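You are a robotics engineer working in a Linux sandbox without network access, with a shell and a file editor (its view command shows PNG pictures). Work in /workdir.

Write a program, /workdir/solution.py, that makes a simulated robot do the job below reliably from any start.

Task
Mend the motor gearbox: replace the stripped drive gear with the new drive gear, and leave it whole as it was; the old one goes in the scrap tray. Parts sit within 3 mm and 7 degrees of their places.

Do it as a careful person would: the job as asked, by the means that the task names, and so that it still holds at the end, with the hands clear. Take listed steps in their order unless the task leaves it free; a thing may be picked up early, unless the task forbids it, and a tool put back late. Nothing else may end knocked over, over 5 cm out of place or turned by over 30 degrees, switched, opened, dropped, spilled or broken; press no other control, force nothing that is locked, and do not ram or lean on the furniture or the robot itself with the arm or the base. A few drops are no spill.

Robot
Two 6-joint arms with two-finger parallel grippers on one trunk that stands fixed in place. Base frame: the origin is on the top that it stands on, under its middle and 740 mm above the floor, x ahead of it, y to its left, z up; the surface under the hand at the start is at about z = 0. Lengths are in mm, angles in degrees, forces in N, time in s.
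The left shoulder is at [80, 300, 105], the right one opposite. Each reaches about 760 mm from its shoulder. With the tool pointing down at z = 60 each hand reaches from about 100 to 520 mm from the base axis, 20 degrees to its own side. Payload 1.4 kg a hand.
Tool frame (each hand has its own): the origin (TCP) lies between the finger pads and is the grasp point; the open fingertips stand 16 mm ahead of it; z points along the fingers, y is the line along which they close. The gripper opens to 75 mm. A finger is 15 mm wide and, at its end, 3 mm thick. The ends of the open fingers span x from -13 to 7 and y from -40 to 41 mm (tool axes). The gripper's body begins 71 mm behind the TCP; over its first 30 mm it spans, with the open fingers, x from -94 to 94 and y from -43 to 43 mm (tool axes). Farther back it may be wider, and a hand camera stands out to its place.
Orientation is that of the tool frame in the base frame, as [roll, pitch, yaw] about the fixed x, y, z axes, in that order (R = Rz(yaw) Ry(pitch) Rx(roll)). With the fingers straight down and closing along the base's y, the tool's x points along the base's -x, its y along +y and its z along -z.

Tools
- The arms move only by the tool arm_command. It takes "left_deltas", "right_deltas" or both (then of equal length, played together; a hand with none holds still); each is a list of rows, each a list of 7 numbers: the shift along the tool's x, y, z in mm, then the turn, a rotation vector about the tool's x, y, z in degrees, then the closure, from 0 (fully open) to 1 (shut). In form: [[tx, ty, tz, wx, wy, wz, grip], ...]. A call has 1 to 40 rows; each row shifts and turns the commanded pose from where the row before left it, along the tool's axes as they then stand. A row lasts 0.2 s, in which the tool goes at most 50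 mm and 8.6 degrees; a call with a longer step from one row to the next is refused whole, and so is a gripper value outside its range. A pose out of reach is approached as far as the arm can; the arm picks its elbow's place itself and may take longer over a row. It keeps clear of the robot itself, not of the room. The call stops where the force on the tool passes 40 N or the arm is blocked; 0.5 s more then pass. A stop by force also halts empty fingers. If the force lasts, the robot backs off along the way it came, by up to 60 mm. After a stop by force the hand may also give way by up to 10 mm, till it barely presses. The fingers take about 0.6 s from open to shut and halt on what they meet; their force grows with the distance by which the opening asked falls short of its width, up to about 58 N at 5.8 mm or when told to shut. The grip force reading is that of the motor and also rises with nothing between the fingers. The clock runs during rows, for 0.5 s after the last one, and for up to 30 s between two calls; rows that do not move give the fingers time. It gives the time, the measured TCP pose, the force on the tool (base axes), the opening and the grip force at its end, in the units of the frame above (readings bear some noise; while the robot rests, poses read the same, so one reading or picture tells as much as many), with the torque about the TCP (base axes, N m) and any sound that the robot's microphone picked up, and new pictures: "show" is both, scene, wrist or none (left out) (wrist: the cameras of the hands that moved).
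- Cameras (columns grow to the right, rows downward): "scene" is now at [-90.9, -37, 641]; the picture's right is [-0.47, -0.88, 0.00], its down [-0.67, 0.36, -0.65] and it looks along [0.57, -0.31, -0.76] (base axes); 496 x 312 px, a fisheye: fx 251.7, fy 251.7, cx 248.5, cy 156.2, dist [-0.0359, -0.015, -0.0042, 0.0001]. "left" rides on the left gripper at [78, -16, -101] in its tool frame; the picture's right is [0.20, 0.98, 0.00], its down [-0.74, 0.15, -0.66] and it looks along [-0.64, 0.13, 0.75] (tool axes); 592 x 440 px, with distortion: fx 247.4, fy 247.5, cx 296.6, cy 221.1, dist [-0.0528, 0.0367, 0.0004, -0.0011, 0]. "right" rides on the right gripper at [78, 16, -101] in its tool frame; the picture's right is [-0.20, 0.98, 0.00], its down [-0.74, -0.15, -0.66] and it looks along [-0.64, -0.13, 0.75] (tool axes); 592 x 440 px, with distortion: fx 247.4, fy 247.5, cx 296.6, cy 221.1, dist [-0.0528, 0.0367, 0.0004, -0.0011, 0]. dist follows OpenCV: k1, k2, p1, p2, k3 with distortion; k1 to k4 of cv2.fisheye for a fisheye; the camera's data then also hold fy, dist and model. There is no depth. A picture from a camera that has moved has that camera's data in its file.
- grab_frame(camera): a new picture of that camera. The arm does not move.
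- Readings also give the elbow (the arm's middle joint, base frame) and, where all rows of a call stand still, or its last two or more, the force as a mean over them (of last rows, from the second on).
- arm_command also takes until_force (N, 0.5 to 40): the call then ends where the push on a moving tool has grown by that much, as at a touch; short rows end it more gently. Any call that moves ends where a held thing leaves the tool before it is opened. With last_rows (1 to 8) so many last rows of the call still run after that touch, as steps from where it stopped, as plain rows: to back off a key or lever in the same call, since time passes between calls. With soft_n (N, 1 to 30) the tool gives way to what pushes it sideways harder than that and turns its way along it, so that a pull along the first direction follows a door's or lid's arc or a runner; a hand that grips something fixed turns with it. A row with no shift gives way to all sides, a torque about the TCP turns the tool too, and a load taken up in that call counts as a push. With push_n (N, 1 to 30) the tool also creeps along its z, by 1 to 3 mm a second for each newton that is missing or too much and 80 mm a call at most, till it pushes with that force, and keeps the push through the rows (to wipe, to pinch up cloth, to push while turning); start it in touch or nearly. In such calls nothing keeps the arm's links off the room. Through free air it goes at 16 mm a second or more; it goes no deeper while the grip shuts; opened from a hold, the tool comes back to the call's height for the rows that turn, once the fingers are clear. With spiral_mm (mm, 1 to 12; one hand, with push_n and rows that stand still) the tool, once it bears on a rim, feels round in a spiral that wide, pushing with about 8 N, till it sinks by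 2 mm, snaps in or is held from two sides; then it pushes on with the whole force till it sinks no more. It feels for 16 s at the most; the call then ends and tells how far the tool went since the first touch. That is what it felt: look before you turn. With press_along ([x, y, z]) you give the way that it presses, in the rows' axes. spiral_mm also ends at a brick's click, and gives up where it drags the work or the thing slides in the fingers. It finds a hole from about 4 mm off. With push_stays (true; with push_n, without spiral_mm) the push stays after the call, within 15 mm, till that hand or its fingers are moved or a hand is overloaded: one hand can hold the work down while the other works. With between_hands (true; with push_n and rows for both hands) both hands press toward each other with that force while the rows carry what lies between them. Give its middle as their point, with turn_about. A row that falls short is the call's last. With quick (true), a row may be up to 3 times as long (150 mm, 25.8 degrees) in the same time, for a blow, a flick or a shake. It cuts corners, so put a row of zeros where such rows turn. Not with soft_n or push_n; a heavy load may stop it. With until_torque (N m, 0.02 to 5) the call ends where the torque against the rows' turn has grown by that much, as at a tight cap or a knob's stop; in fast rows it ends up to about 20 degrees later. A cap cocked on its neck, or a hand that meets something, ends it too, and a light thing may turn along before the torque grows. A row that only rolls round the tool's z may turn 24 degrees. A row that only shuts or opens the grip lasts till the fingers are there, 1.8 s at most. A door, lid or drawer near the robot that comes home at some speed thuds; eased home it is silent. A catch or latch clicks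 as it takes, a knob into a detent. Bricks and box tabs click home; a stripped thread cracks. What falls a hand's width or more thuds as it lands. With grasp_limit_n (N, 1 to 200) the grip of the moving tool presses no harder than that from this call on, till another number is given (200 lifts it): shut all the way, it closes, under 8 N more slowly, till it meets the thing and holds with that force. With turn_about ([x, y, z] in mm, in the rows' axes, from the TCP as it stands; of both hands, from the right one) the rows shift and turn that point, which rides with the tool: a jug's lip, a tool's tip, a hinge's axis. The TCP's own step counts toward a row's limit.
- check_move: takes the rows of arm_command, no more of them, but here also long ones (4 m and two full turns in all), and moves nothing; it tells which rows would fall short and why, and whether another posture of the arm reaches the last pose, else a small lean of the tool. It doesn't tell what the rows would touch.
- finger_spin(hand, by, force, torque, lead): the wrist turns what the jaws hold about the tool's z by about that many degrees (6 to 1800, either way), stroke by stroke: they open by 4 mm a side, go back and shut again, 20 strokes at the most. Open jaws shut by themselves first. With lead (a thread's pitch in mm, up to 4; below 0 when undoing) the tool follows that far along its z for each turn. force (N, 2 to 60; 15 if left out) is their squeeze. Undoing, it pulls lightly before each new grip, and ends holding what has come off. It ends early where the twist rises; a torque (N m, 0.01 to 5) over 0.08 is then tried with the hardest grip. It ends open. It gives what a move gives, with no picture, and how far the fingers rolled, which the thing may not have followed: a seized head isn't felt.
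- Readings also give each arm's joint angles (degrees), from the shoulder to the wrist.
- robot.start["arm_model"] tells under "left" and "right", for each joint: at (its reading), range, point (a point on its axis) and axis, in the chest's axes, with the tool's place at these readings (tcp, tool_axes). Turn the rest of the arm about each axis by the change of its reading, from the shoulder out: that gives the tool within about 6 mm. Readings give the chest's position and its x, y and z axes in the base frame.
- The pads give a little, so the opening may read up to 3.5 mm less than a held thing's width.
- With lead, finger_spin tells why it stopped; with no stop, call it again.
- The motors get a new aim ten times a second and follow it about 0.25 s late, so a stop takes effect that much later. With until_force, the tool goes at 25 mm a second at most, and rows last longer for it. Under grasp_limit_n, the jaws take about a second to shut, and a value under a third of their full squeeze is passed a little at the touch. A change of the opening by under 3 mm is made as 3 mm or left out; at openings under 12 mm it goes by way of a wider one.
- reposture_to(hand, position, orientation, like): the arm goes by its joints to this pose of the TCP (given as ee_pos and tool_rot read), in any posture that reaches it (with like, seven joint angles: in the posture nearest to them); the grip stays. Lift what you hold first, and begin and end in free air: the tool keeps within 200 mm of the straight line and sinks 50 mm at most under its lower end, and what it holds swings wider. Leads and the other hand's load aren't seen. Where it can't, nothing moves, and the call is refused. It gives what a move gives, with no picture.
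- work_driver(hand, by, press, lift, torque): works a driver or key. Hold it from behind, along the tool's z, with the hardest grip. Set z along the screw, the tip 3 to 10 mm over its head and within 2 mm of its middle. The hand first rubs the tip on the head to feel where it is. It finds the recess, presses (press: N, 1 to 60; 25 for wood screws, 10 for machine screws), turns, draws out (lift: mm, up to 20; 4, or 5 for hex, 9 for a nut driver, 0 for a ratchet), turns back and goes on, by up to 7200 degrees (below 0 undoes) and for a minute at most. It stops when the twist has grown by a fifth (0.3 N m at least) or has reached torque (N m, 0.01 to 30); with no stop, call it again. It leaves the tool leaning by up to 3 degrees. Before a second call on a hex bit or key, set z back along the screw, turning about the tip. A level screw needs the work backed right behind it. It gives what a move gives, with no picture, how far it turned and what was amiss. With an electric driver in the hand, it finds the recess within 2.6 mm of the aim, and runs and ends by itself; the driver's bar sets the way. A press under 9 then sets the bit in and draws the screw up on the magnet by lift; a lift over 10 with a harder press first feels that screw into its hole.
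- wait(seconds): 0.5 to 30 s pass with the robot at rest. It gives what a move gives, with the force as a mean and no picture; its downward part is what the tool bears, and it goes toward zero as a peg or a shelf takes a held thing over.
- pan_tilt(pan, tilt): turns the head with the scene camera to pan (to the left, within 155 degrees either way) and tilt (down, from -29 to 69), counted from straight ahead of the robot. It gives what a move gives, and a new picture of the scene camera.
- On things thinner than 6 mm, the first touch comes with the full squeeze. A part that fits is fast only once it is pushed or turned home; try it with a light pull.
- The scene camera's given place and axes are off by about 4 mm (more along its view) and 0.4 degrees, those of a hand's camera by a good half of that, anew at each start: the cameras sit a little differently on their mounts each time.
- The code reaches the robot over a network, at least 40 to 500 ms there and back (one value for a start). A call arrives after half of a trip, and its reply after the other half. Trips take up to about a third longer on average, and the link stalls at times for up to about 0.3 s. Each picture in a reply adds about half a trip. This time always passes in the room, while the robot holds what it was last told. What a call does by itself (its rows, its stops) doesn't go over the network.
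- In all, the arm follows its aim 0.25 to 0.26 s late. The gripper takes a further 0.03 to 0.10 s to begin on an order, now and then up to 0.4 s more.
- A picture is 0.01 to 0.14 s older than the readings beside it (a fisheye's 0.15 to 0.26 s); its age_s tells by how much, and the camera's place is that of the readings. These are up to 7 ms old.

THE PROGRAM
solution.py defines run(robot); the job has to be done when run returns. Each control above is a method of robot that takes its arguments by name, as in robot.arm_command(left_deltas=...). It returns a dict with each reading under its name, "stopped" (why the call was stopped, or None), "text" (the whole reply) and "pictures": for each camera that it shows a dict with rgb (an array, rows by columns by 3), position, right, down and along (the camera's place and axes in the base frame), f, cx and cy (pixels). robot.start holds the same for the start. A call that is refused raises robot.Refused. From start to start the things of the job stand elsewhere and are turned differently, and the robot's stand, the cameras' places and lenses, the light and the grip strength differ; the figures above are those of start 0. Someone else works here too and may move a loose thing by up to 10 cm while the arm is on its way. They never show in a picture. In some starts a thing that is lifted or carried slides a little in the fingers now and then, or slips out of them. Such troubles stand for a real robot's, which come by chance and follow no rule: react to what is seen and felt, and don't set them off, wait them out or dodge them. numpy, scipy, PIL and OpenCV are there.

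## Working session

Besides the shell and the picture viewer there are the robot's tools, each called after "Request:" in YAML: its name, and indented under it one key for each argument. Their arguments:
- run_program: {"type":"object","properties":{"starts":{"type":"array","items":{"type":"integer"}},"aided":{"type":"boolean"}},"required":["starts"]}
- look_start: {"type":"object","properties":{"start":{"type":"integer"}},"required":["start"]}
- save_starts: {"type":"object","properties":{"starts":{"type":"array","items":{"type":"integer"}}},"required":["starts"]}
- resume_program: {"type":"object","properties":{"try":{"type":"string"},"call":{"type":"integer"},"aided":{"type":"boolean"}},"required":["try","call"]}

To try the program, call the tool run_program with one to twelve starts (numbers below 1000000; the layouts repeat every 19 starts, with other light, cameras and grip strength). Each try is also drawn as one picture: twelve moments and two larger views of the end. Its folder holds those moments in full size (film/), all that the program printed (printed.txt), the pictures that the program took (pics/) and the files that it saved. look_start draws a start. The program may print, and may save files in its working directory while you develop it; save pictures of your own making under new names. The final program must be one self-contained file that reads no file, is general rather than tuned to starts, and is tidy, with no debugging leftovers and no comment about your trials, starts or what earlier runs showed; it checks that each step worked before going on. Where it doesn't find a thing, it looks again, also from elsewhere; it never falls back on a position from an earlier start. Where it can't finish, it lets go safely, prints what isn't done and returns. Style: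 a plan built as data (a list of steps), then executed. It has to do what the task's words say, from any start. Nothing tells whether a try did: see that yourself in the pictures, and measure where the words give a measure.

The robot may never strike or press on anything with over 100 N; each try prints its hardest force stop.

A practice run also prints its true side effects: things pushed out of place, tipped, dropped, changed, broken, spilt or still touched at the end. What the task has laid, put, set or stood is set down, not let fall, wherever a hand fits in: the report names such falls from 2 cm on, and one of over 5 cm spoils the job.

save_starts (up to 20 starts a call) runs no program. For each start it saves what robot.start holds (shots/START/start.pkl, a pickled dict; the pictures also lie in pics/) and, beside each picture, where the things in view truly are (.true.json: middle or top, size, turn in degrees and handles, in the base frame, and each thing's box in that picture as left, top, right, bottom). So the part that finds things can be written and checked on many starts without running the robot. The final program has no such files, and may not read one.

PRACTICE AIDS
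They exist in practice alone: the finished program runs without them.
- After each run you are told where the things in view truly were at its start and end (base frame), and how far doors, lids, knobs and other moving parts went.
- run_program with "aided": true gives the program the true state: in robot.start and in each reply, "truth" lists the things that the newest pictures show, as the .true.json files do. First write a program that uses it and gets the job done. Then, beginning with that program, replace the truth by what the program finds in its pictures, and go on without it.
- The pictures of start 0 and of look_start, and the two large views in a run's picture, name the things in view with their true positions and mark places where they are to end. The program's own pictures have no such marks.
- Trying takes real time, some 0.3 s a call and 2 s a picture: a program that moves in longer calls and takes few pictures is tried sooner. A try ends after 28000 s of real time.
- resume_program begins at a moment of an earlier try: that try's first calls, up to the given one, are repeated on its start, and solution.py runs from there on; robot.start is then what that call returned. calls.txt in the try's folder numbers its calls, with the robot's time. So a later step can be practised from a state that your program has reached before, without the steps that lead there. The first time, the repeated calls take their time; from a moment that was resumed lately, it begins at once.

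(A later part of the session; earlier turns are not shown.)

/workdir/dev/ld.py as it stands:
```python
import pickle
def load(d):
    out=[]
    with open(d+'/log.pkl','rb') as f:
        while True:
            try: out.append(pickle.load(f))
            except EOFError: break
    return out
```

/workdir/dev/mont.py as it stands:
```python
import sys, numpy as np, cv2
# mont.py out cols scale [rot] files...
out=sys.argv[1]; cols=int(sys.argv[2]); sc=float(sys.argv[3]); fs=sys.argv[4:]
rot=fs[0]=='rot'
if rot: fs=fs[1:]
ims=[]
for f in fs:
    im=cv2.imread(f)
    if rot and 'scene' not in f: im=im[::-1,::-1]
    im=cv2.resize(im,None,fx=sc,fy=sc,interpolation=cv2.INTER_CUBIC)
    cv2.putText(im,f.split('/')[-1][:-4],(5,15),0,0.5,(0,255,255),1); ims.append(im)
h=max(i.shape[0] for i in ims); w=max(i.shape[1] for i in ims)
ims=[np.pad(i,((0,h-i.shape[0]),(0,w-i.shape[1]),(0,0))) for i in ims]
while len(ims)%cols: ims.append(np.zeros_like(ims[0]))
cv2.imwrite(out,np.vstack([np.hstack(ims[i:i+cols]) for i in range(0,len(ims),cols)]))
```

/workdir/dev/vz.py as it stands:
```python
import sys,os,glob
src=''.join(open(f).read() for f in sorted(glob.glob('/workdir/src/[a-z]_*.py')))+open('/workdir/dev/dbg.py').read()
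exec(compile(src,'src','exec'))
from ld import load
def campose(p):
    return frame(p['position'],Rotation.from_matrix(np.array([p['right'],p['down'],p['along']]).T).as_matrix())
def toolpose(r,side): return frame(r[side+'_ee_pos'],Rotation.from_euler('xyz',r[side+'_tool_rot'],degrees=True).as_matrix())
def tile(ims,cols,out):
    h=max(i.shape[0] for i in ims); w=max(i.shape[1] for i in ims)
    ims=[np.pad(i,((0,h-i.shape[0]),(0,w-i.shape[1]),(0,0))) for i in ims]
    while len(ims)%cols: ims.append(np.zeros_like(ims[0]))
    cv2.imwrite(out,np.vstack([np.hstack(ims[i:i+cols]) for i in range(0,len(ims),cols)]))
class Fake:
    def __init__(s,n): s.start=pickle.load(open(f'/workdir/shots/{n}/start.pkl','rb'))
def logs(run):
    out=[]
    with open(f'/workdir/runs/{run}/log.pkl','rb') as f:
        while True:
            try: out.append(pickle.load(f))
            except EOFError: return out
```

```bash
cd /workdir/dev; export OMP_NUM_THREADS=1; python - <<'E'
from vz import *
print(Fake(0).start['arm_model']['left']['range'])
for r,ns in ((28,(71,72,73)),(35,(77,78,79))):
    for tag,d in logs('017_start%d'%r):
        if tag=='look' and d['n'] in ns: print(r,d['n'],d['joints'].round(1))
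E
grep -E '^ *(74|75|76|152)\b' ../runs/017_start28/calls.txt | cut -c1-300 | head -3; awk '/#67 /{p=1} /#75 /{p=0} p' ../runs/017_start28/notes.txt | cut -c1-230 | tail -16; cd ../runs/017_start28;  python ../../dev/mont.py /tmp/m.jpg 2 0.6 v071.jpg v073.jpg
```

```text
[[-148.0, 173.0], [-88.0, 118.0], [0.0, 0.0], [2.0, 175.0], [-88.0, 88.0], [2.0, 178.0], [-118.0, 118.0]]
28 71 [-51.8  13.1 100.9  86.4  43.5  57.9]
28 72 [-52.3  16.2 102.4  86.1  44.1  57.1]
28 73 [-52.7  16.2 101.4  86.2  44.3  56.7]
35 78 [-47.4  17.1  93.9  86.3  44.5  58.8]
35 79 [-46.8  18.9  94.   86.1  45.6  58.9]
74 382.9 s arm_command
75 383.9 s arm_command
76 385.0 s arm_command
LOOK 69 left 1.6s case 0.77 cover 0.85 armature 0.62 new gear 0.84 spares 0.81 moved [-0.4  0.3 -1.1  0.1  0.1 -0.1] held [-0.2 -0.   0.6 -0.   0.2  0.2] ERR armature[ 2.8 -1.2  0.6] t89/89.3
>> put left rest #69
>> park right #69
  #70 arm_command 40 {} t 364.2 left [330.0, 225.0, 178.2] F [-1.4, -1.6, -3.7] w 33.7 57.6  
  #71 arm_command 29 {'show': 'wrist'} t 370.7 left [329.5, 405.8, 174.4] F [-0.3, -0.2, -2.6] w 33.7 57.7  
LOOK 71 left 3.3s case 0.76 cover 0.82 armature 0.69 board 0.95 rest 0.40 moved [ 0.1  2.9 -1.3  0.6 -0.5 -0. ] held [ 0.  0. -0. -0. -0.  0.] ERR armature[1.1 1.2 0.8] t5/4.7 board[ 1.3  0.8 -0. ] t0/0.0
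>> settle left 0.9 rest #71
  #72 arm_command 5 {'show': 'wrist'} t 376.0 left [326.2, 407.2, 155.9] F [-0.1, 0.4, -3.1] w 33.7 57.9  
LOOK 72 left 2.0s case 0.76 cover 0.90 armature 0.69 board 0.97 rest 0.44 moved [ 0.2 -0.8 -0.2 -0.  -0.1 -0.3] held [ 0.1 -0.  -0.1  0.   0.   0. ] ERR armature[1.4 1.2 0.1] t1/1.1 board[ 1.   0.9 -0. ] t0/0.0
  #73 arm_command 2 {'show': 'wrist'} t 379.2 left [327.0, 411.4, 158.0] F [0.7, -0.6, -2.9] w 33.7 57.7  
LOOK 73 left 2.4s case 0.76 cover 0.96 armature 0.67 board 0.97 rest 0.33 moved [ 0.  -0.3 -0.1  0.  -0.  -0.1] held [ 0.1 -0.  -0.1  0.   0.   0. ] ERR armature[1.3 0.7 0. ] t2/2.0 board[ 1.  1. -0.] t0/0.0
  #74 arm_command 3 {'show': 'wrist'} t 382.9 left [327.9, 412.0, 157.4] F [0.0, -0.8, -3.4] w 33.7 57.8  ['left hand out of reach, approached as far as the arm can: row 2 (row 2: joint 4 at its end (1 is at the shoulder); short b
!! settle left 0.9 rest the left hand halted: out of reach
!! put left rest the left hand halted: out of reach
!! move armature rest the left hand halted: out of reach
>> regain #74
```

View /tmp/m.jpg

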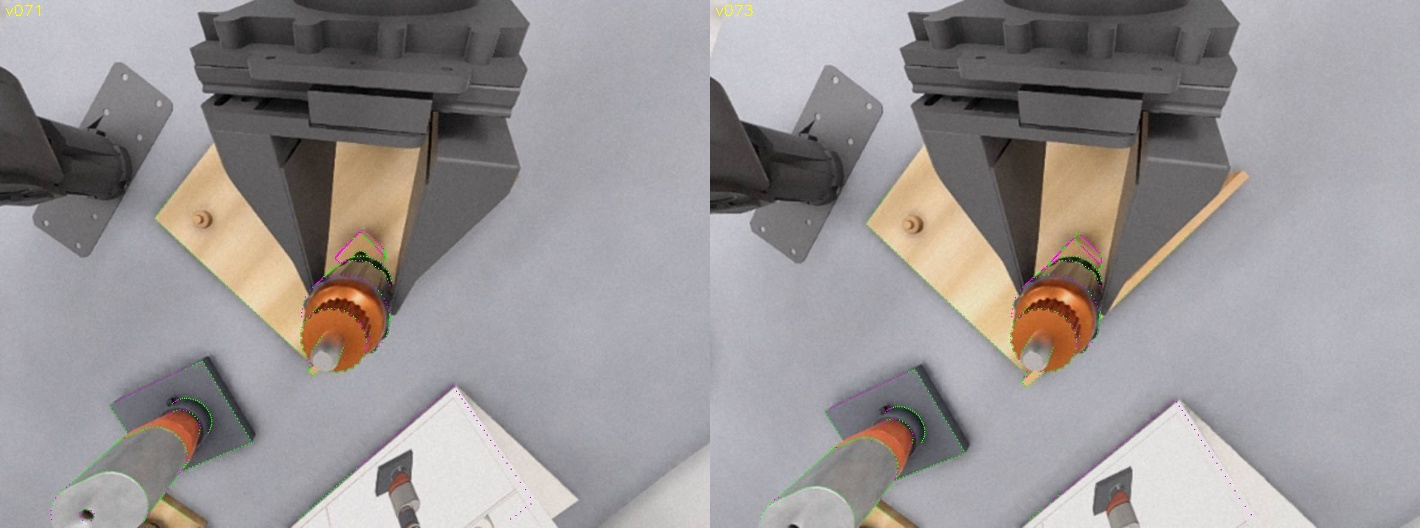

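```bash
cd /workdir; ls; ls dev src; wc -l src/*; cat dev/mk.sh dev/mkc.sh
```

```text
__pycache__
dev
old
pics
runs
shots
solution.py
src
start0
dev:
ba.py
ba1.pkl
ba1.py
base.py
bl.py
chaos.py
chaos_tail.py
crop.py
d1.py
dbg.py
dd.py
e1.py
e2.py
e3.py
e4.py
e5.py
e6.py
e7.py
ed.py
fh.py
fing.py
fs.py
fv.py
fx.py
geo.py
grid.py
h1.py
h2.py
hv.py
k2.py
kin.py
ld.py
main.py
mk.sh
mkc.sh
mont.py
pl.py
pr.py
st.py
sx.py
t.py
tones.py
tp.py
unpack.py
vz.py

src:
a_head.py
b_shape.py
c_models.py
d_view.py
e_belief.py
f_arm.py
g_bench.py
h_search.py
i_plan.py
j_skill.py
k_run.py
  118 src/a_head.py
  114 src/b_shape.py
  125 src/c_models.py
  216 src/d_view.py
  111 src/e_belief.py
  283 src/f_arm.py
  153 src/g_bench.py
  160 src/h_search.py
  319 src/i_plan.py
  355 src/j_skill.py
   36 src/k_run.py
 1990 total
#!/bin/bash
cd /workdir; cat src/[a-z]_*.py dev/dbg.py dev/${1:-main}.py > solution.py; python -m py_compile solution.py
#!/bin/bash
# mkc.sh LAST 'odds expression of part, to'
cd /workdir/dev; (cat main.py chaos_tail.py; echo "LAST = $1"; echo "def ODDS(part, to): return $2") > chaos.py; ./mk.sh chaos
```

```bash
cd /workdir; cat src/a_*.py src/b_*.py src/c_*.py
```

```text
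from dataclasses import dataclass
from functools import cache, partial
from itertools import islice, product

import cv2
import numpy as np
from scipy.linalg import block_diag
from scipy.spatial import ConvexHull
from scipy.spatial.distance import cdist
from scipy.spatial.transform import Rotation


# ----------------------------------------------------------------------------- frames

UP = np.array([0.0, 0.0, 1.0])


def turn(vector):
    """The rotation matrix of a rotation vector in degrees."""
    return cv2.Rodrigues(np.radians(np.asarray(vector, float)))[0]


def turn_of(rotation):
    """The rotation vector, in degrees, of a rotation matrix."""
    return np.degrees(cv2.Rodrigues(np.ascontiguousarray(rotation))[0].ravel())


def frame(place=(0, 0, 0), rotation=None):
    pose = np.eye(4)
    pose[:3, 3] = place
    if rotation is not None:
        pose[:3, :3] = rotation
    return pose


def upright(x, y, yaw=0.0, z=0.0):
    return frame((x, y, z), turn((0, 0, yaw)))


def inverse(pose):
    return frame(-pose[:3, :3].T @ pose[:3, 3], pose[:3, :3].T)


def carry(pose, points):
    return np.asarray(points, float) @ pose[:3, :3].T + pose[:3, 3]


def nudge(six):
    """The frame of a shift (mm) and a turn (degrees)."""
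    return frame(six[:3], turn(six[3:]))


def shifted(pose, by):
    return frame(pose[:3, 3] + by, pose[:3, :3])


def above(pose, height):
    return shifted(pose, UP * height)


def gap_between(pose, other):
    """The shift (mm) and the turn (degrees), in base axes, that take `pose` to `other`."""
    return np.r_[other[:3, 3] - pose[:3, 3], turn_of(other[:3, :3] @ pose[:3, :3].T)]


def apart(pose, other):
    return np.linalg.norm(other[:3, 3] - pose[:3, 3])


def span(pose, other):
    """How far apart two poses are, a degree counting as 6 mm."""
    gap = gap_between(pose, other)
    return max(np.linalg.norm(gap[:3]), 6 * np.linalg.norm(gap[3:]), 1e-6)


def toward(pose, other, share):
    gap = share * gap_between(pose, other)
    return frame(pose[:3, 3] + gap[:3], turn(gap[3:]) @ pose[:3, :3])


def heading(vector):
    return float(np.degrees(np.arctan2(vector[1], vector[0])))


def bearing(angle):
    return np.array([np.cos(np.radians(angle)), np.sin(np.radians(angle)), 0.0])


def wrap(angle, period=360.0):
    return (angle + period / 2) % period - period / 2


def lean_of(pose):
    """The angle, in degrees, between a frame's z and the upright."""
    return float(np.degrees(np.arccos(np.clip(pose[2, 2], -1, 1))))


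def dot(vectors, others):
    return np.einsum("...i,...i", vectors, others)


def cross(vectors, others):
    return vectors[..., (1, 2, 0)] * others[..., (2, 0, 1)] - vectors[..., (2, 0, 1)] * others[..., (1, 2, 0)]


def unit(vectors):
    return vectors / np.maximum(np.linalg.norm(vectors, axis=-1, keepdims=True), 1e-9)


def tool_axes(course, pitch):
    """Fingers that close level and point `pitch` degrees below the heading `course`."""
    return turn((0, 0, course)) @ turn((0, 90 + pitch, 0))


def course_of(tool):
    return heading(tool[:3, 1]) - 90


# ----------------------------------------------------------------------------- shapes

def tone(rgb):
    """Log brightness, warmth and greenness: their steps outlast a change of light."""
    log = np.log(np.asarray(rgb, np.float32) + 20)
    red, green, blue = log[..., 0], log[..., 1], log[..., 2]
    return np.stack([0.2 * red + 0.3 * green + 0.1 * blue, red - blue,
                     1.5 * (green - 0.5 * (red + blue))], axis=-1)


COLOURS = {  # a face that looks up, a face that looks sideways
    "table": ((134, 134, 138), (134, 134, 138)),
    "iron": ((85, 85, 92), (47, 48, 52)),
    "black": ((62, 62, 64), (35, 35, 37)),
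    "blue": ((66, 67, 73), (50, 50, 55)),
    "orange": ((205, 98, 60), (174, 80, 48)),
    "copper": ((175, 85, 38), (140, 60, 20)),
    "zinc": ((163, 164, 161), (110, 107, 102)),
    "steel": ((170, 167, 161), (98, 94, 88)),
    "brass": ((180, 148, 66), (112, 88, 38)),
    "seal": ((77, 110, 172), (77, 110, 172)),
    "rust": ((106, 74, 53), (52, 34, 22)),
    "teeth": ((143, 138, 131), (110, 108, 105)),
    "slate": ((72, 75, 86), (52, 53, 59)),
    "shade": ((76, 75, 72), (68, 67, 64)),
    "bush": ((115, 65, 12), (115, 65, 12)),
    "pine": ((200, 166, 117), (115, 90, 58)),
    "oak": ((190, 142, 94), (125, 81, 42)),
    "red": ((143, 40, 36), (117, 32, 32)),
    "paper": ((215, 213, 208), (205, 203, 198)),
    "hole": ((43, 35, 28), (43, 35, 28)),
}
TONES = {name: tone(faces) for name, faces in COLOURS.items()}


class Solid:
    """An upright prism whose outline is a rectangle (half sides a, b) grown by r.

    `edges` names those worth looking for: t(op), f(oot), s(ides). A `hollow` one is open at the top.
    """

    def __init__(self, colour, z0, z1, r, x=0.0, y=0.0, a=0.0, b=0.0, edges="tfs", hollow=False):
        self.colour, self.edges, self.hollow = colour, edges, hollow
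        self.z0, self.z1, self.r = z0, z1, r
        self.centre, self.half = np.array([x, y], float), np.array([a, b], float)
        angles = np.radians(np.arange(0, 360, 10 if r > 3 else 45))
        normals = np.c_[np.cos(angles), np.sin(angles), 0 * angles]
        reach = normals[:, :2] @ self.centre + np.abs(normals[:, :2]) @ self.half + r - 0.25
        self.planes = np.vstack([[0, 0, 1, -z1], [0, 0, -1, z0], np.c_[normals, -reach]])
        self.middle = np.array([x, y, (z0 + z1) / 2])
        self.bound = np.hypot(np.hypot(a, b) + r, (z1 - z0) / 2) + 1
        self.rim, runs = self.outline()
        self.lines = [(np.c_[self.rim, np.full(len(runs), z)], np.c_[runs, np.zeros(len(runs))])
                      for kind, z in (("t", z1), ("f", z0)) if kind in edges]

    def outline(self):
        """The middles and the runs of short pieces round the outline."""
        step = np.clip((self.r + self.half.max()) / 10, 1.0, 5.0)
        signs = np.array([(1, 1), (-1, 1), (-1, -1), (1, -1), (1, 1)])
        knots = []
        for k in range(4):
            angles = np.linspace(k, k + 1, 2 + int(self.r * np.pi / 2 / step)) * np.pi / 2
            arc = signs[k] * self.half + self.r * np.c_[np.cos(angles), np.sin(angles)]
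            side = (signs[k + 1] - signs[k]) * self.half
            count = int(np.ceil(np.linalg.norm(side) / step))
            knots += [*arc[:-1], *(arc[-1] + side * i / count for i in range(count))]
        runs = np.roll(knots, -1, axis=0) - knots
        return self.centre + knots + runs / 2, runs

    def samples(self, eye):
        """For each edge seen from `eye`, the middles and the runs of its pieces."""
        if "s" not in self.edges:
            return self.lines
        rays, ahead = self.rim - eye[:2], self.centre - eye[:2]
        aside = np.arctan2(rays @ (-ahead[1], ahead[0]), rays @ ahead)
        count = max(2, int((self.z1 - self.z0) / 2))
        runs = np.tile(UP * (self.z1 - self.z0) / count, (count, 1))
        return self.lines + [((*widest, self.z0) + runs.cumsum(axis=0) - runs / 2, runs)
                             for widest in self.rim[[aside.argmin(), aside.argmax()]]]

    def distance(self, points):
        beyond = np.abs(points[:, :2] - self.centre) - self.half
        aside = np.linalg.norm(np.maximum(beyond, 0), axis=1) + np.minimum(beyond.max(axis=1), 0) - self.r
        over = np.maximum(self.z0 - points[:, 2], points[:, 2] - self.z1)
        aside = np.abs(aside) if self.hollow else aside
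        return np.hypot(np.maximum(aside, 0), np.maximum(over, 0)) + np.minimum(np.maximum(aside, over), 0)


def block(colour, z0, z1, length, width, bevel=0.5, **more):
    return Solid(colour, z0, z1, bevel, a=length / 2 - bevel, b=width / 2 - bevel, **more)


def patch(colour, z, r, **more):
    """A round mark or the mouth of a hole: on a top face or, at a height of nought or less, on the foot."""
    if z <= 0:
        return Solid(colour, z - 0.02, z + 0.1, r, **{"edges": "f", **more})
    return Solid(colour, z - 0.1, z + 0.02, r, **{"edges": "t", **more})


def marks(height, *rings):
    """Rings (colour, radius), the widest first, that are alike on both faces of a part."""
    return [patch(colour, z, r) for i, (colour, r) in enumerate(rings) for z in (-0.02 * i, height + 0.02 * i)]


def entry(planes, eye, rays, hollow=False):
    """Where rays from `eye` meet a convex body (inf if never), and by which plane they enter it."""
    slope = planes[:, :3] @ rays.T + 1e-12
    at = -(planes[:, :3] @ eye + planes[:, 3])[:, None] / slope
    inward = np.where(slope < 0, at, -np.inf)
    first, last = inward.max(axis=0), np.where(slope > 0, at, np.inf).min(axis=0)
    plane = inward.argmax(axis=0)
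    return np.where((first < last) & (last > 0), np.where(hollow & (plane == 0), last, first), np.inf), plane


SPINDLE, MOTOR = -13.0, 13.0
SHAPES = {
    "case": [block("iron", 0, 14.8, 131.7, 109.7, 1.5, edges="t"),
             Solid("iron", 14.8, 25, 26.3, x=SPINDLE, edges="f"),
             Solid("orange", 25, 52, 19, x=SPINDLE, edges="f"),
             Solid("orange", 52, 61.5, 27.9, a=13.1, edges="ts"),
             patch("zinc", 61.5, 27.9, a=13.1, edges=""),
             Solid("zinc", 61.6, 66, 24.5, a=13, edges="", hollow=True),
             patch("bush", 61.7, 5.3, x=MOTOR),
             Solid("steel", 62, 68, 8, x=SPINDLE, edges=""),
             Solid("steel", 68, 102, 5, x=SPINDLE, edges="s")],
    "cover": [Solid("zinc", 0, 47.5, 28.1, a=13), patch("hole", 47.5, 5.8, x=MOTOR), patch("shade", 0, 25.3, a=13)],
    "coil": [Solid("black", 0, 5.1, 25.8), Solid("copper", 5.1, 8.4, 24, edges=""),
             Solid("black", 8.4, 44, 25.8, edges="tf"), Solid("blue", 10.5, 41.5, 27.3, edges="s"),
             Solid("copper", 44, 47.5, 24, edges=""), Solid("black", 47.5, 52, 25.8), *marks(52, ("hole", 19.5))],
    "armature": [Solid("steel", 0, 6, 2.4, edges=""), Solid("steel", 6, 27, 3.85, edges="s"),
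                 Solid("steel", 27, 54.2, 4.9, edges="s"), Solid("black", 54.2, 61.2, 16.9, edges="fs"),
                 Solid("copper", 65.3, 71.3, 15, edges="f"), Solid("blue", 71.3, 104.5, 17.3),
                 Solid("copper", 104.5, 112, 15, edges=""), Solid("copper", 112, 125.1, 10.9, edges="ts"),
                 Solid("steel", 125.1, 137.5, 3.9, edges="s")],
    "bearing": [Solid("steel", 0, 7.8, 12.6, edges="fs"), *marks(7.8, ("seal", 11), ("steel", 7.4), ("hole", 5.3))],
    "ratchet": [Solid("slate", 0, 7.5, 16.1), patch("teeth", 7.5, 16.1, edges=""), patch("blue", 7.52, 8.75),
                patch("hole", 0, 5.3)],
    "spacer": [Solid("brass", 0, 7.2, 10.1), *marks(7.2, ("hole", 5.2))],
    "old gear": [Solid("rust", 0, 10, 21.4), *marks(10, ("hole", 5.45))],
    "new gear": [Solid("steel", 0, 10, 21.4), *marks(10, ("hole", 5.3))],
    "board": [block("pine", 0, 9, 270.2, 230, edges="t"), block("oak", 9, 24.4, 270.2, 7.7, y=111.2),
              *(Solid("oak", 9, 21, 13, x=x, y=-80, edges="") for x in (-94, -31, 31, 94))],
    "rest": [block("oak", 9, 64.5, 29.3, 29.3), patch("hole", 64.5, 5.65)],
    "spares": [block("pine", 0, 9, 90, 90, edges="t"), block("oak", 9, 24.4, 90, 7.6, y=41.3),
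               Solid("oak", 9, 17, 13, y=-5, edges="")],
    "tray": [block("red", 4, 28, 109.2, 109.2, 12, edges="t", hollow=True)],
    "easel": [block("paper", 0, 2, 420, 4, edges="")],
    "leaflet": [block("paper", -2, 0, 420, 110, y=55, edges="t"), block("paper", -2, 0, 420, 190, y=202, edges="")],
}
FIXTURES = ("case", "board", "spares", "tray")
TABLE = (0, 720), (-480, 820)  # the part of it, along x and y, on which things are looked for
OFF_LIMITS = [Solid("iron", 0, 92, 1, a=49, b=330), Solid("iron", 0, 600, 84, x=-77),  # the robot's trunk and feet
              *(Solid("iron", 0, 150, 60, x=68, y=y) for y in (300, -300)),
              Solid("paper", 0, 900, 1, y=-600, a=900, b=120),  # the wall to its right
              Solid("oak", 0, 30, 1, y=1060, a=900, b=200)]  # and what lies on the bench to its left
PARKED_ARM = Solid("iron", 200, 600, 75, x=-130, a=120)  # about the point on the table under its tool


@dataclass(frozen=True)
class Grip:
    width: float
    toe: float  # the height of the fingertips over the face that the part rests on
    along: float = 0.0  # and their distance from its foot


@dataclass(frozen=True)
class Stance:
    """A way in which a part rests on a level face, and how it is gripped then."""
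    grips: tuple  # the best first
    pitches: tuple  # of the fingers, the best first
    period: int = 0  # the turn about the upright after which it looks the same; nought if it is round
    tipped: tuple = (0, 0, 0)  # its turn from upright
    foot: tuple = (0, 0, 0)  # the point of it that lies on that face

    def pose(self):
        return frame(rotation=turn(self.tipped)) @ frame(-np.array(self.foot))


RING_PITCHES, FALLEN_PITCHES = (80, 72, 64, 58, 88), (75, 60, 90, 50, 44, 105)


def lying(width, level, *grips, period=180):
    """The stance of a round part on its side, gripped at this level of its axis or else by the further grips."""
    return Stance((Grip(width, width / 2 - 7), *grips), FALLEN_PITCHES, period, (0, 90, 0), (width / 2, 0, level))


def ring(width, height):
    return Stance((Grip(width, height - 5.5), Grip(width, height - 3.5)), RING_PITCHES), lying(width, height / 2)


STANCES = {  # the first of each is upright
    "coil": (Stance((Grip(54.3, 20), Grip(54.3, 30)), (56, 52)), lying(54.3, 24)),
    "armature": (Stance((Grip(34.1, 76),), (60, 56, 52)),
                 lying(34.1, 80, Grip(34.1, 13, 16), Grip(21.5, 12, 38), Grip(9.5, 12, -38), period=360)),
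    "cover": (Stance((Grip(55.5, 10), Grip(55.5, 29), Grip(55.5, 24, 11), Grip(55.5, 24, -11)), (75, 82, 68, 88, 60), 180),
              Stance((Grip(55.5, 32),), FALLEN_PITCHES, 180, (180, 0, 0), (0, 0, 47.5)),
              *(Stance(tuple(Grip(47.5, 36, along) for along in (0, 20, -20)), FALLEN_PITCHES, 180,
                       (90 * side, 0, 0), (0, -28.1 * side, 23.75)) for side in (1, -1))),
    "bearing": ring(25.5, 8.2),
    "ratchet": (*ring(31.5, 7.5), Stance((Grip(31.5, 2),), RING_PITCHES, 0, (180, 0, 0), (0, 0, 7.5))),
    "spacer": ring(19.7, 7.2),
    "old gear": ring(42.3, 9),
    "new gear": ring(42.3, 9),
}
WEIGHTS = {"coil": 4.0, "armature": 2.5, "cover": 1.4, "bearing": 0.2, "ratchet": 0.4, "spacer": 0.15,
           "old gear": 0.9, "new gear": 0.9}
ONE_WAY_UP = ("armature", "cover", "ratchet")


def footing(name, pose):
    """The stance that is nearest to a part's pose, and the frame of that stance's foot."""
    return max(((stance, pose @ inverse(stance.pose())) for stance in STANCES[name]), key=lambda pair: pair[1][2, 2])


@dataclass(frozen=True)
class Socket:
    """The place of a part's foot on another thing, and the heights at which to stop on the way down to it."""
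    place: tuple
    stops: tuple  # the first is just over the mouth; the others are just over or just past a narrow spot
    snaps: bool = False


ON_SPINDLE = (106.5, 98)
SOCKETS = {
    ("coil", "case"): Socket((MOTOR, 0, 110), (198, 172, 155, 121)),
    ("armature", "case"): Socket((MOTOR, 0, 56), (114, 100, 86, 78, 66)),
    ("cover", "case"): Socket((0, 0, 62), (107, 82, 70), snaps=True),
    ("bearing", "case"): Socket((SPINDLE, 0, 95), ON_SPINDLE),
    ("ratchet", "case"): Socket((SPINDLE, 0, 86), ON_SPINDLE),
    ("spacer", "case"): Socket((SPINDLE, 0, 78), ON_SPINDLE),
    ("old gear", "case"): Socket((SPINDLE, 0, 68), ON_SPINDLE),
    ("new gear", "case"): Socket((SPINDLE, 0, 68), ON_SPINDLE),
    ("armature", "rest"): Socket((0, 0, 10.6), (68.5, 54, 41, 33)),
    ("new gear", "spares"): Socket((0, -5, 17), (32,)),
}
FLOORS = {"board": (9, 135, 107), "spares": (9, 45, 37), "tray": (4, 48, 48),  # height, half length, half width
          "case": (14.8, 66, 55)}
```

```bash
cd /workdir; cat src/f_*.py
```

```text
# ----------------------------------------------------------------------------- arms

class Mishap(Exception):
    """Something did not go as planned; another try may succeed."""


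class Stuck(Exception):
    """The job cannot go on."""


FINGER = np.array([(-50.9, 2.2, -35), (-17.8, 0, 2.2), (-5.3, 0, 16), (5.1, 0, 16),  # its outline, y from the pad
                   (5.7, 2.6, 16.2), (5.9, 7.4, -11.4), (6.1, 20.5, -43)])
FINGERTIP = -5.3, 5.7  # its ends along the tool's x
FINGER_HULLS = (np.array([(-17.8, 0, 2.2), (-5.3, 0, 16), (5.7, 0, 16), (5.7, 2.6, 16.2), (-5.3, 2.6, 16),
                          (5.9, 7.4, -11.4), (5.9, 0, -11.4), (-30, 0, -11.4), (-30, 3, -11.4)]),
                np.array([(5.9, 7.4, -11.4), (5.9, 0, -11.4), (-30, 0, -11.4), (-30, 3, -11.4),
                          (6.3, 26, -56), (6.3, 0, -56), (-66, 0, -56), (-66, 6, -56)]))
PALM = np.array([(x, y, z) for x in (-70, 14) for y in (-70, 70) for z in (-140, -50)], float)
FINGER_BALLS = np.array([(4, 1.5, 14.5, 4.5), (-4, 1.5, 14.5, 4.5), (2, 3, 2, 7), (-14, 2, 2, 6),
                         (1, 5, -14, 10), (-13, 4, -14, 9), (-28, 3, -14, 8), (-4, 10, -35, 16), (-25, 8, -35, 14),
                         (-45, 4, -35, 12), (-4, 13, -60, 20), (-28, 12, -60, 19), (-52, 11, -57, 19),
                         (-74, 10, -62, 18), (-92, 10, -66, 16)])
BODY_BALLS = np.array([*((x, y, -82, 24) for x in (-80, -54, -28, -2) for y in (-28, 0, 28)),
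                       (-44, 0, -125, 45), (-50, 0, -175, 55), (25, 0, -110, 20), (50, 0, -106, 22)])
WRIST = (-45, 0, -165)  # in the tool's frame
FULL_WIDTH = 75.0
JOINTS = [0, 1, 3, 4, 5, 6]
OFFSET_DOUBT = (0.6, 0.7, 0.7, 2.5, 2.2, 2.2)  # degrees between the motors' readings and the links
SLACK_DOUBT = np.array((0.18, 0.12, 0.15, 0.2, 0.2, 0.2))  # and the part of that which comes and goes
SLACK_TRAVEL = np.array((0.6, 15, 15, 15, 1, 1))  # degrees of a joint's motion in which its slack changes
FRICTION = (0.16, 0.41, 0.5, 0.38, 0.25, 0.25)  # degrees by which a joint trails its command
SMALL_TIPS = np.arange(0, 8, 0.5)  # degrees by which a pose may be missed at the end of a joint's range
STIFFNESS = np.array((80, 80, 80, 10, 10, 10))  # N m a radian


class Arm:
    """One arm: where its tool truly is, and how to get it to a true pose in spite of its soft joints."""

    def __init__(self, robot, side, belief):
        self.robot, self.side, self.belief = robot, side, belief
        model, chest = robot.start["arm_model"][side], np.array(robot.start["chest position"])
        self.rest, self.limits = np.array(model["at"])[JOINTS], np.array(model["range"])[JOINTS]
        self.points, self.axes = np.array(model["point"])[JOINTS] + chest, unit(np.array(model["axis"])[JOINTS])
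        self.tip = frame(model["tcp"] + chest, Rotation.from_matrix(np.array(model["tool_axes"]).T).as_matrix())
        self.outward = 1 if side == "left" else -1
        self.mount = frame((78, -16 * self.outward, -99.5), turn((0, 0, 90 - 11.72 * self.outward)) @ turn((-41.05, 0, 0)))
        self.offsets, self.shift = belief.add(OFFSET_DOUBT), belief.add((3, 3, 3))
        self.tilt, self.reach, self.slack = belief.add((0.6, 0.6)), belief.add((1, 1, 1)), belief.add(SLACK_DOUBT)
        self.servo = Belief()
        self.friction, self.droop, self.load = (self.servo.add(doubt) for doubt in ([0.1] * 6, [0.15] * 6, [0.0]))
        self.servo.mean[self.friction] = FRICTION
        self.joints, self.opening = None, FULL_WIDTH
        self.held, self.held_width, self.spread = None, 0.0, FULL_WIDTH  # and the opening that lets it go
        self.offers, self.snapped = False, False
        self.note(robot.start)
        self.aim = self.reading
        self.lever = self.chain(self.joints)[1][:3]

    def chain(self, joints):
        """The tool's pose at these joint angles, and its motion for a degree of each."""
        pose, points, axes = np.eye(4), np.empty((6, 3)), np.empty((6, 3))
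        for i, (point, axis) in enumerate(zip(self.points, self.axes)):
            points[i], axes[i] = pose[:3, :3] @ point + pose[:3, 3], pose[:3, :3] @ axis
            rotation = turn(axis * (joints[i] - self.rest[i]))
            pose = pose @ frame(point - rotation @ point, rotation)
        pose = pose @ self.tip
        return pose, np.vstack([np.radians(cross(axes, pose[:3, 3] - points)).T, axes.T])

    def solve(self, pose, joints):
        """The joint angles of a pose, from near `joints`; None where there are none."""
        scale = np.array((1, 1, 1, 3, 3, 3))
        for _ in range(25):
            reached, motion = self.chain(joints)
            miss, motion = scale * gap_between(reached, pose), scale[:, None] * motion
            if np.linalg.norm(miss) < 0.01:
                return joints
            step = np.linalg.solve(motion.T @ motion + 0.003 * np.eye(6), motion.T @ miss)
            joints = joints + step * min(1, 25 / np.abs(step).max())
        return None

    def errors(self, state):
        """What takes the readings to the truth: joint offsets, a frame before the arm and one after it."""
        tilt = nudge(np.r_[0, 0, 0, state[self.tilt], 0])
        foot = frame(self.tip[:3, 3] + state[self.shift] - self.lever @ state[self.offsets])
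        return state[self.offsets] + state[self.slack], foot @ tilt @ frame(-self.tip[:3, 3]), frame(state[self.reach])

    def pose(self, state=None, joints=None):
        offsets, before, after = self.errors(self.belief.mean if state is None else state)
        return before @ self.chain((self.joints if joints is None else joints) + offsets)[0] @ after

    def blocks(self):
        return np.r_[self.offsets, self.shift, self.tilt, self.reach, self.slack]

    def joints_for(self, pose, near=None, margin=1.0, tips=(0,)):
        """The readings at which the tool truly has this pose, tipped outward by the first of `tips` that will do."""
        course = self.polar(pose[:3, 3])[0]
        if near is None:
            swing = self.polar(carry(pose, WRIST))[0]
            wrist = turn((0, 0, -swing)) @ pose[:3, :3] @ tool_axes(0, 90).T
            pitch, yaw, roll = Rotation.from_matrix(wrist).as_euler("YXZ", degrees=True)
            near = np.array((0, 15, 100, 65 + pitch, 90, 0)) + self.outward * np.array((-swing, 0, 0, 0, yaw, roll))
        offsets, before, after = self.errors(self.belief.mean)
        for tip in tips:
            tipped = frame(pose[:3, 3], turn(-tip * bearing(course + 90)) @ pose[:3, :3])
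            joints = self.solve(inverse(before) @ tipped @ inverse(after), near + offsets)
            if joints is not None and (np.abs(joints - offsets - self.limits.mean(axis=1))
                                       < np.ptp(self.limits, axis=1) / 2 - margin).all():
                return joints - offsets
        return None

    def polar(self, point):
        """A point's heading from the arm's foot, and its distance."""
        away = point[:2] - self.points[0, :2]
        return heading(away), float(np.linalg.norm(away))

    def note(self, reply):
        side, before = self.side, self.joints
        self.reading = frame(reply[f"{side}_ee_pos"],
                             Rotation.from_euler("xyz", reply[f"{side}_tool_rot"], degrees=True).as_matrix())
        rough = np.array(reply[f"{side}_joint angles"])[JOINTS]
        fine = self.solve(self.reading, rough)
        self.joints = rough if fine is None else fine
        self.width, self.force = reply[f"{side}_grip_width"], np.array(reply[f"{side}_contact_force"])
        self.picture = reply["pictures"].get(side)
        self.snapped |= "snap" in reply["text"]
        if before is not None:
            self.belief.fade(self.slack, 0.97 * np.exp(-np.abs(self.joints - before) / SLACK_TRAVEL), SLACK_DOUBT)

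    def send(self, aims, look):
        """Plays commanded poses, one to a row."""
        closure = float(np.clip(1 - self.opening / FULL_WIDTH, 0, 1))
        for first in range(0, len(aims), 40):
            poses = [self.aim, *aims[first:first + 40]]
            steps = (inverse(before) @ after for before, after in zip(poses, poses[1:]))
            rows = [[*step[:3, 3].tolist(), *turn_of(step[:3, :3]).tolist(), closure] for step in steps]
            try:
                reply = self.robot.arm_command(**{f"{self.side}_deltas": rows},
                                               show="wrist" if look and first + 40 >= len(aims) else "none")
            except self.robot.Refused as refusal:
                raise Mishap(f"a move of the {self.side} hand was refused: {refusal}") from refusal
            self.note(reply)
            stopped = reply["stopped"] or "out of reach" in reply["text"] and "out of reach"
            self.aim = self.reading if stopped else poses[-1]
            if self.slipped():
                raise Mishap(f"the {self.held.name} slipped from the fingers")
            if stopped:
                raise Mishap(f"the {self.side} hand halted: {stopped}")

    def slipped(self):
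        return self.held is not None and abs(self.width - self.held_width) > 3.5

    def bear(self, weight):
        """From now on the hand bears about this weight."""
        self.servo.fade(self.load, 0.0, 0.2 * weight)
        self.servo.mean[self.load] = weight

    def lead(self, joints, lean):
        """How far each joint's command must lead it, for a unit of each of the servo's figures."""
        give = self.chain(joints)[1][2] * np.degrees(np.degrees(1e-3)) / STIFFNESS
        return np.c_[np.diag(lean), np.eye(6), give]

    def command(self, joints, lean, press=0.0):
        lead = self.lead(joints, lean)
        return joints + lead @ self.servo.mean - lead[:, -1] * press

    def through(self, poses):
        """The joint angles from here through these true poses."""
        path = [self.joints]
        for pose in poses:
            path.append(self.joints_for(pose, path[-1], tips=SMALL_TIPS))
            if path[-1] is None:
                raise Mishap(f"the {self.side} hand cannot reach {pose[:3, 3].round()}")

    def play(self, rows, press=None, look=True):
        """Goes through joint angles, one to a row, pressing down by `press` newtons in each."""
        aims, lean, start = [], np.zeros(6), self.joints
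        for before, joints, push in zip([start, *rows], rows, np.broadcast_to(0 if press is None else press, len(rows))):
            lean = np.clip(lean + (joints - before) / 0.1, -1, 1)
            aims.append(self.chain(self.command(joints, lean, push))[0])
        self.send(aims, look)
        if press is None:
            self.servo.blur(self.droop, 0.06 + 0.015 * np.minimum(np.abs(rows[-1] - start), 10))
            self.servo.observe(self.lead(rows[-1], lean), self.command(rows[-1], lean) - self.joints,
                               np.where(np.abs(lean) > 0.9, 0.13, 0.5))

    def follow(self, path, pace=35.0, press=None, look=True):
        """Follows a path of joint angles, easing in and out; it ends pressing down by `press` newtons."""
        poses = [self.chain(joints)[0] for joints in path]
        ends = np.cumsum([0, *(span(a, b) for a, b in zip(poses, poses[1:]))])
        marks = [0.0]
        while marks[-1] < ends[-1]:
            done, left = marks[-1], ends[-1] - marks[-1]
            marks.append(done + min(pace, 5 + 0.8 * done, 1.2 + 0.45 * left))
        if press:
            press, marks = np.r_[np.zeros(len(marks) - 1), press / 2, press], marks + 2 * marks[-1:]
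        self.play(np.array([np.interp(marks[1:], ends, column) for column in path.T]).T, press, look)

    def go(self, goal, **options):
        """Takes the tool straight to a true pose."""
        start = self.pose()
        shares = np.linspace(0, 1, 2 + int(span(start, goal) / 8))[1:]
        self.follow(self.through([toward(start, goal, share) for share in shares]), **options)

    def balls(self, width):
        """Balls that hold the hand with some room to spare: their middles in the tool's frame, and their radii."""
        fingers = [(FINGER_BALLS + (0, width / 2, 0, 0)) * (1, side, 1, 1) for side in (1, -1)]
        return np.vstack([*fingers, BODY_BALLS, (*carry(self.mount, (0, 0, -12)), 27)])

    def grip(self, width, look=True):
        """Lets the joints go slack where they are, then opens or shuts the fingers."""
        self.opening = width
        self.send([self.chain(self.command(self.joints, np.zeros(6)))[0]] * 4, look)

    def snap(self):
        """A picture from where the hand now rests."""
        if self.picture is None:
            self.picture = self.robot.grab_frame(camera=self.side)["pictures"][self.side]
        return self.picture

    def blinds(self, width, back):
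        """The fingers and the palm as convex bodies; `back` takes the tool's frame to a camera's."""
        hulls = [(hull + (0, width / 2, 0)) * (1, side, 1) for hull in FINGER_HULLS for side in (1, -1)]
        return [ConvexHull(carry(back, hull)).equations - (0, 0, 0, 1.2) for hull in [*hulls, PALM]]

    def view(self):
        return View(self.snap(), self.eye(), self.blinds(self.width, inverse(self.mount)))

    def eye(self, state=None):
        return self.pose(state) @ self.mount

    def find_mount(self, rng):
        """Finds how the camera sits on the hand from the outline of the open fingers."""
        view, points, runs, lines = View(self.snap(), self.eye()), [], [], []
        for side in (1, -1):
            corners = (FINGER + (0, self.width / 2, 0)) * (1, side, 1)
            for start, end in zip(corners, corners[1:]):
                count = 2 + int(np.linalg.norm(end - start) / 3)
                points += [start + (end - start) * (i + 0.5) / count for i in range(count)]
                runs += [(start - end) * side / count] * count
                lines += [len(lines)] * count
        steps, lines = np.tile((0.5, 0, 0), (len(lines), 1)), np.array(lines)

        def see(poses):
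            return Edges(view, carry(poses[0], points), runs @ poses[0][:3, :3].T, steps, 0 * lines, lines)

        def place(values):
            return [inverse(self.mount @ nudge(values))]

        mean, cov = np.zeros(6), np.diag((2.5, 2.5, 2.5, 0.25, 0.25, 0.25)) ** 2
        fit = max((refine(view, see, place, mean, cov, search(view, see, place, mean, cov, rng)) for _ in range(2)),
                  key=lambda fit: fit.found[0])
        if fit.found[0] > 0.65:
            self.mount = self.mount @ nudge(fit.values)
        return fit.found[0] > 0.65


class Head:
    """The scene camera."""
    held = None

    def __init__(self, robot, belief):
        self.robot, self.belief, self.picture = robot, belief, robot.start["pictures"]["scene"]
        self.block = belief.add((4, 4, 6, 0.4, 0.4, 0.4))

    def aim_at(self, point):
        away = np.asarray(point) - self.picture["position"]
        tilt = np.degrees(np.arctan2(-away[2], np.hypot(*away[:2])))
        self.picture = self.robot.pan_tilt(pan=heading(away), tilt=float(min(tilt, 68)))["pictures"]["scene"]
        self.picture = self.robot.grab_frame(camera="scene")["pictures"]["scene"]

    def blocks(self):
        return self.block

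    def eye(self, state=None):
        axes = Rotation.from_matrix(np.array([self.picture[key] for key in ("right", "down", "along")]).T)
        state = self.belief.mean if state is None else state
        return frame(self.picture["position"], axes.as_matrix()) @ nudge(state[self.block])

    def view(self):
        return View(self.picture, self.eye())
```

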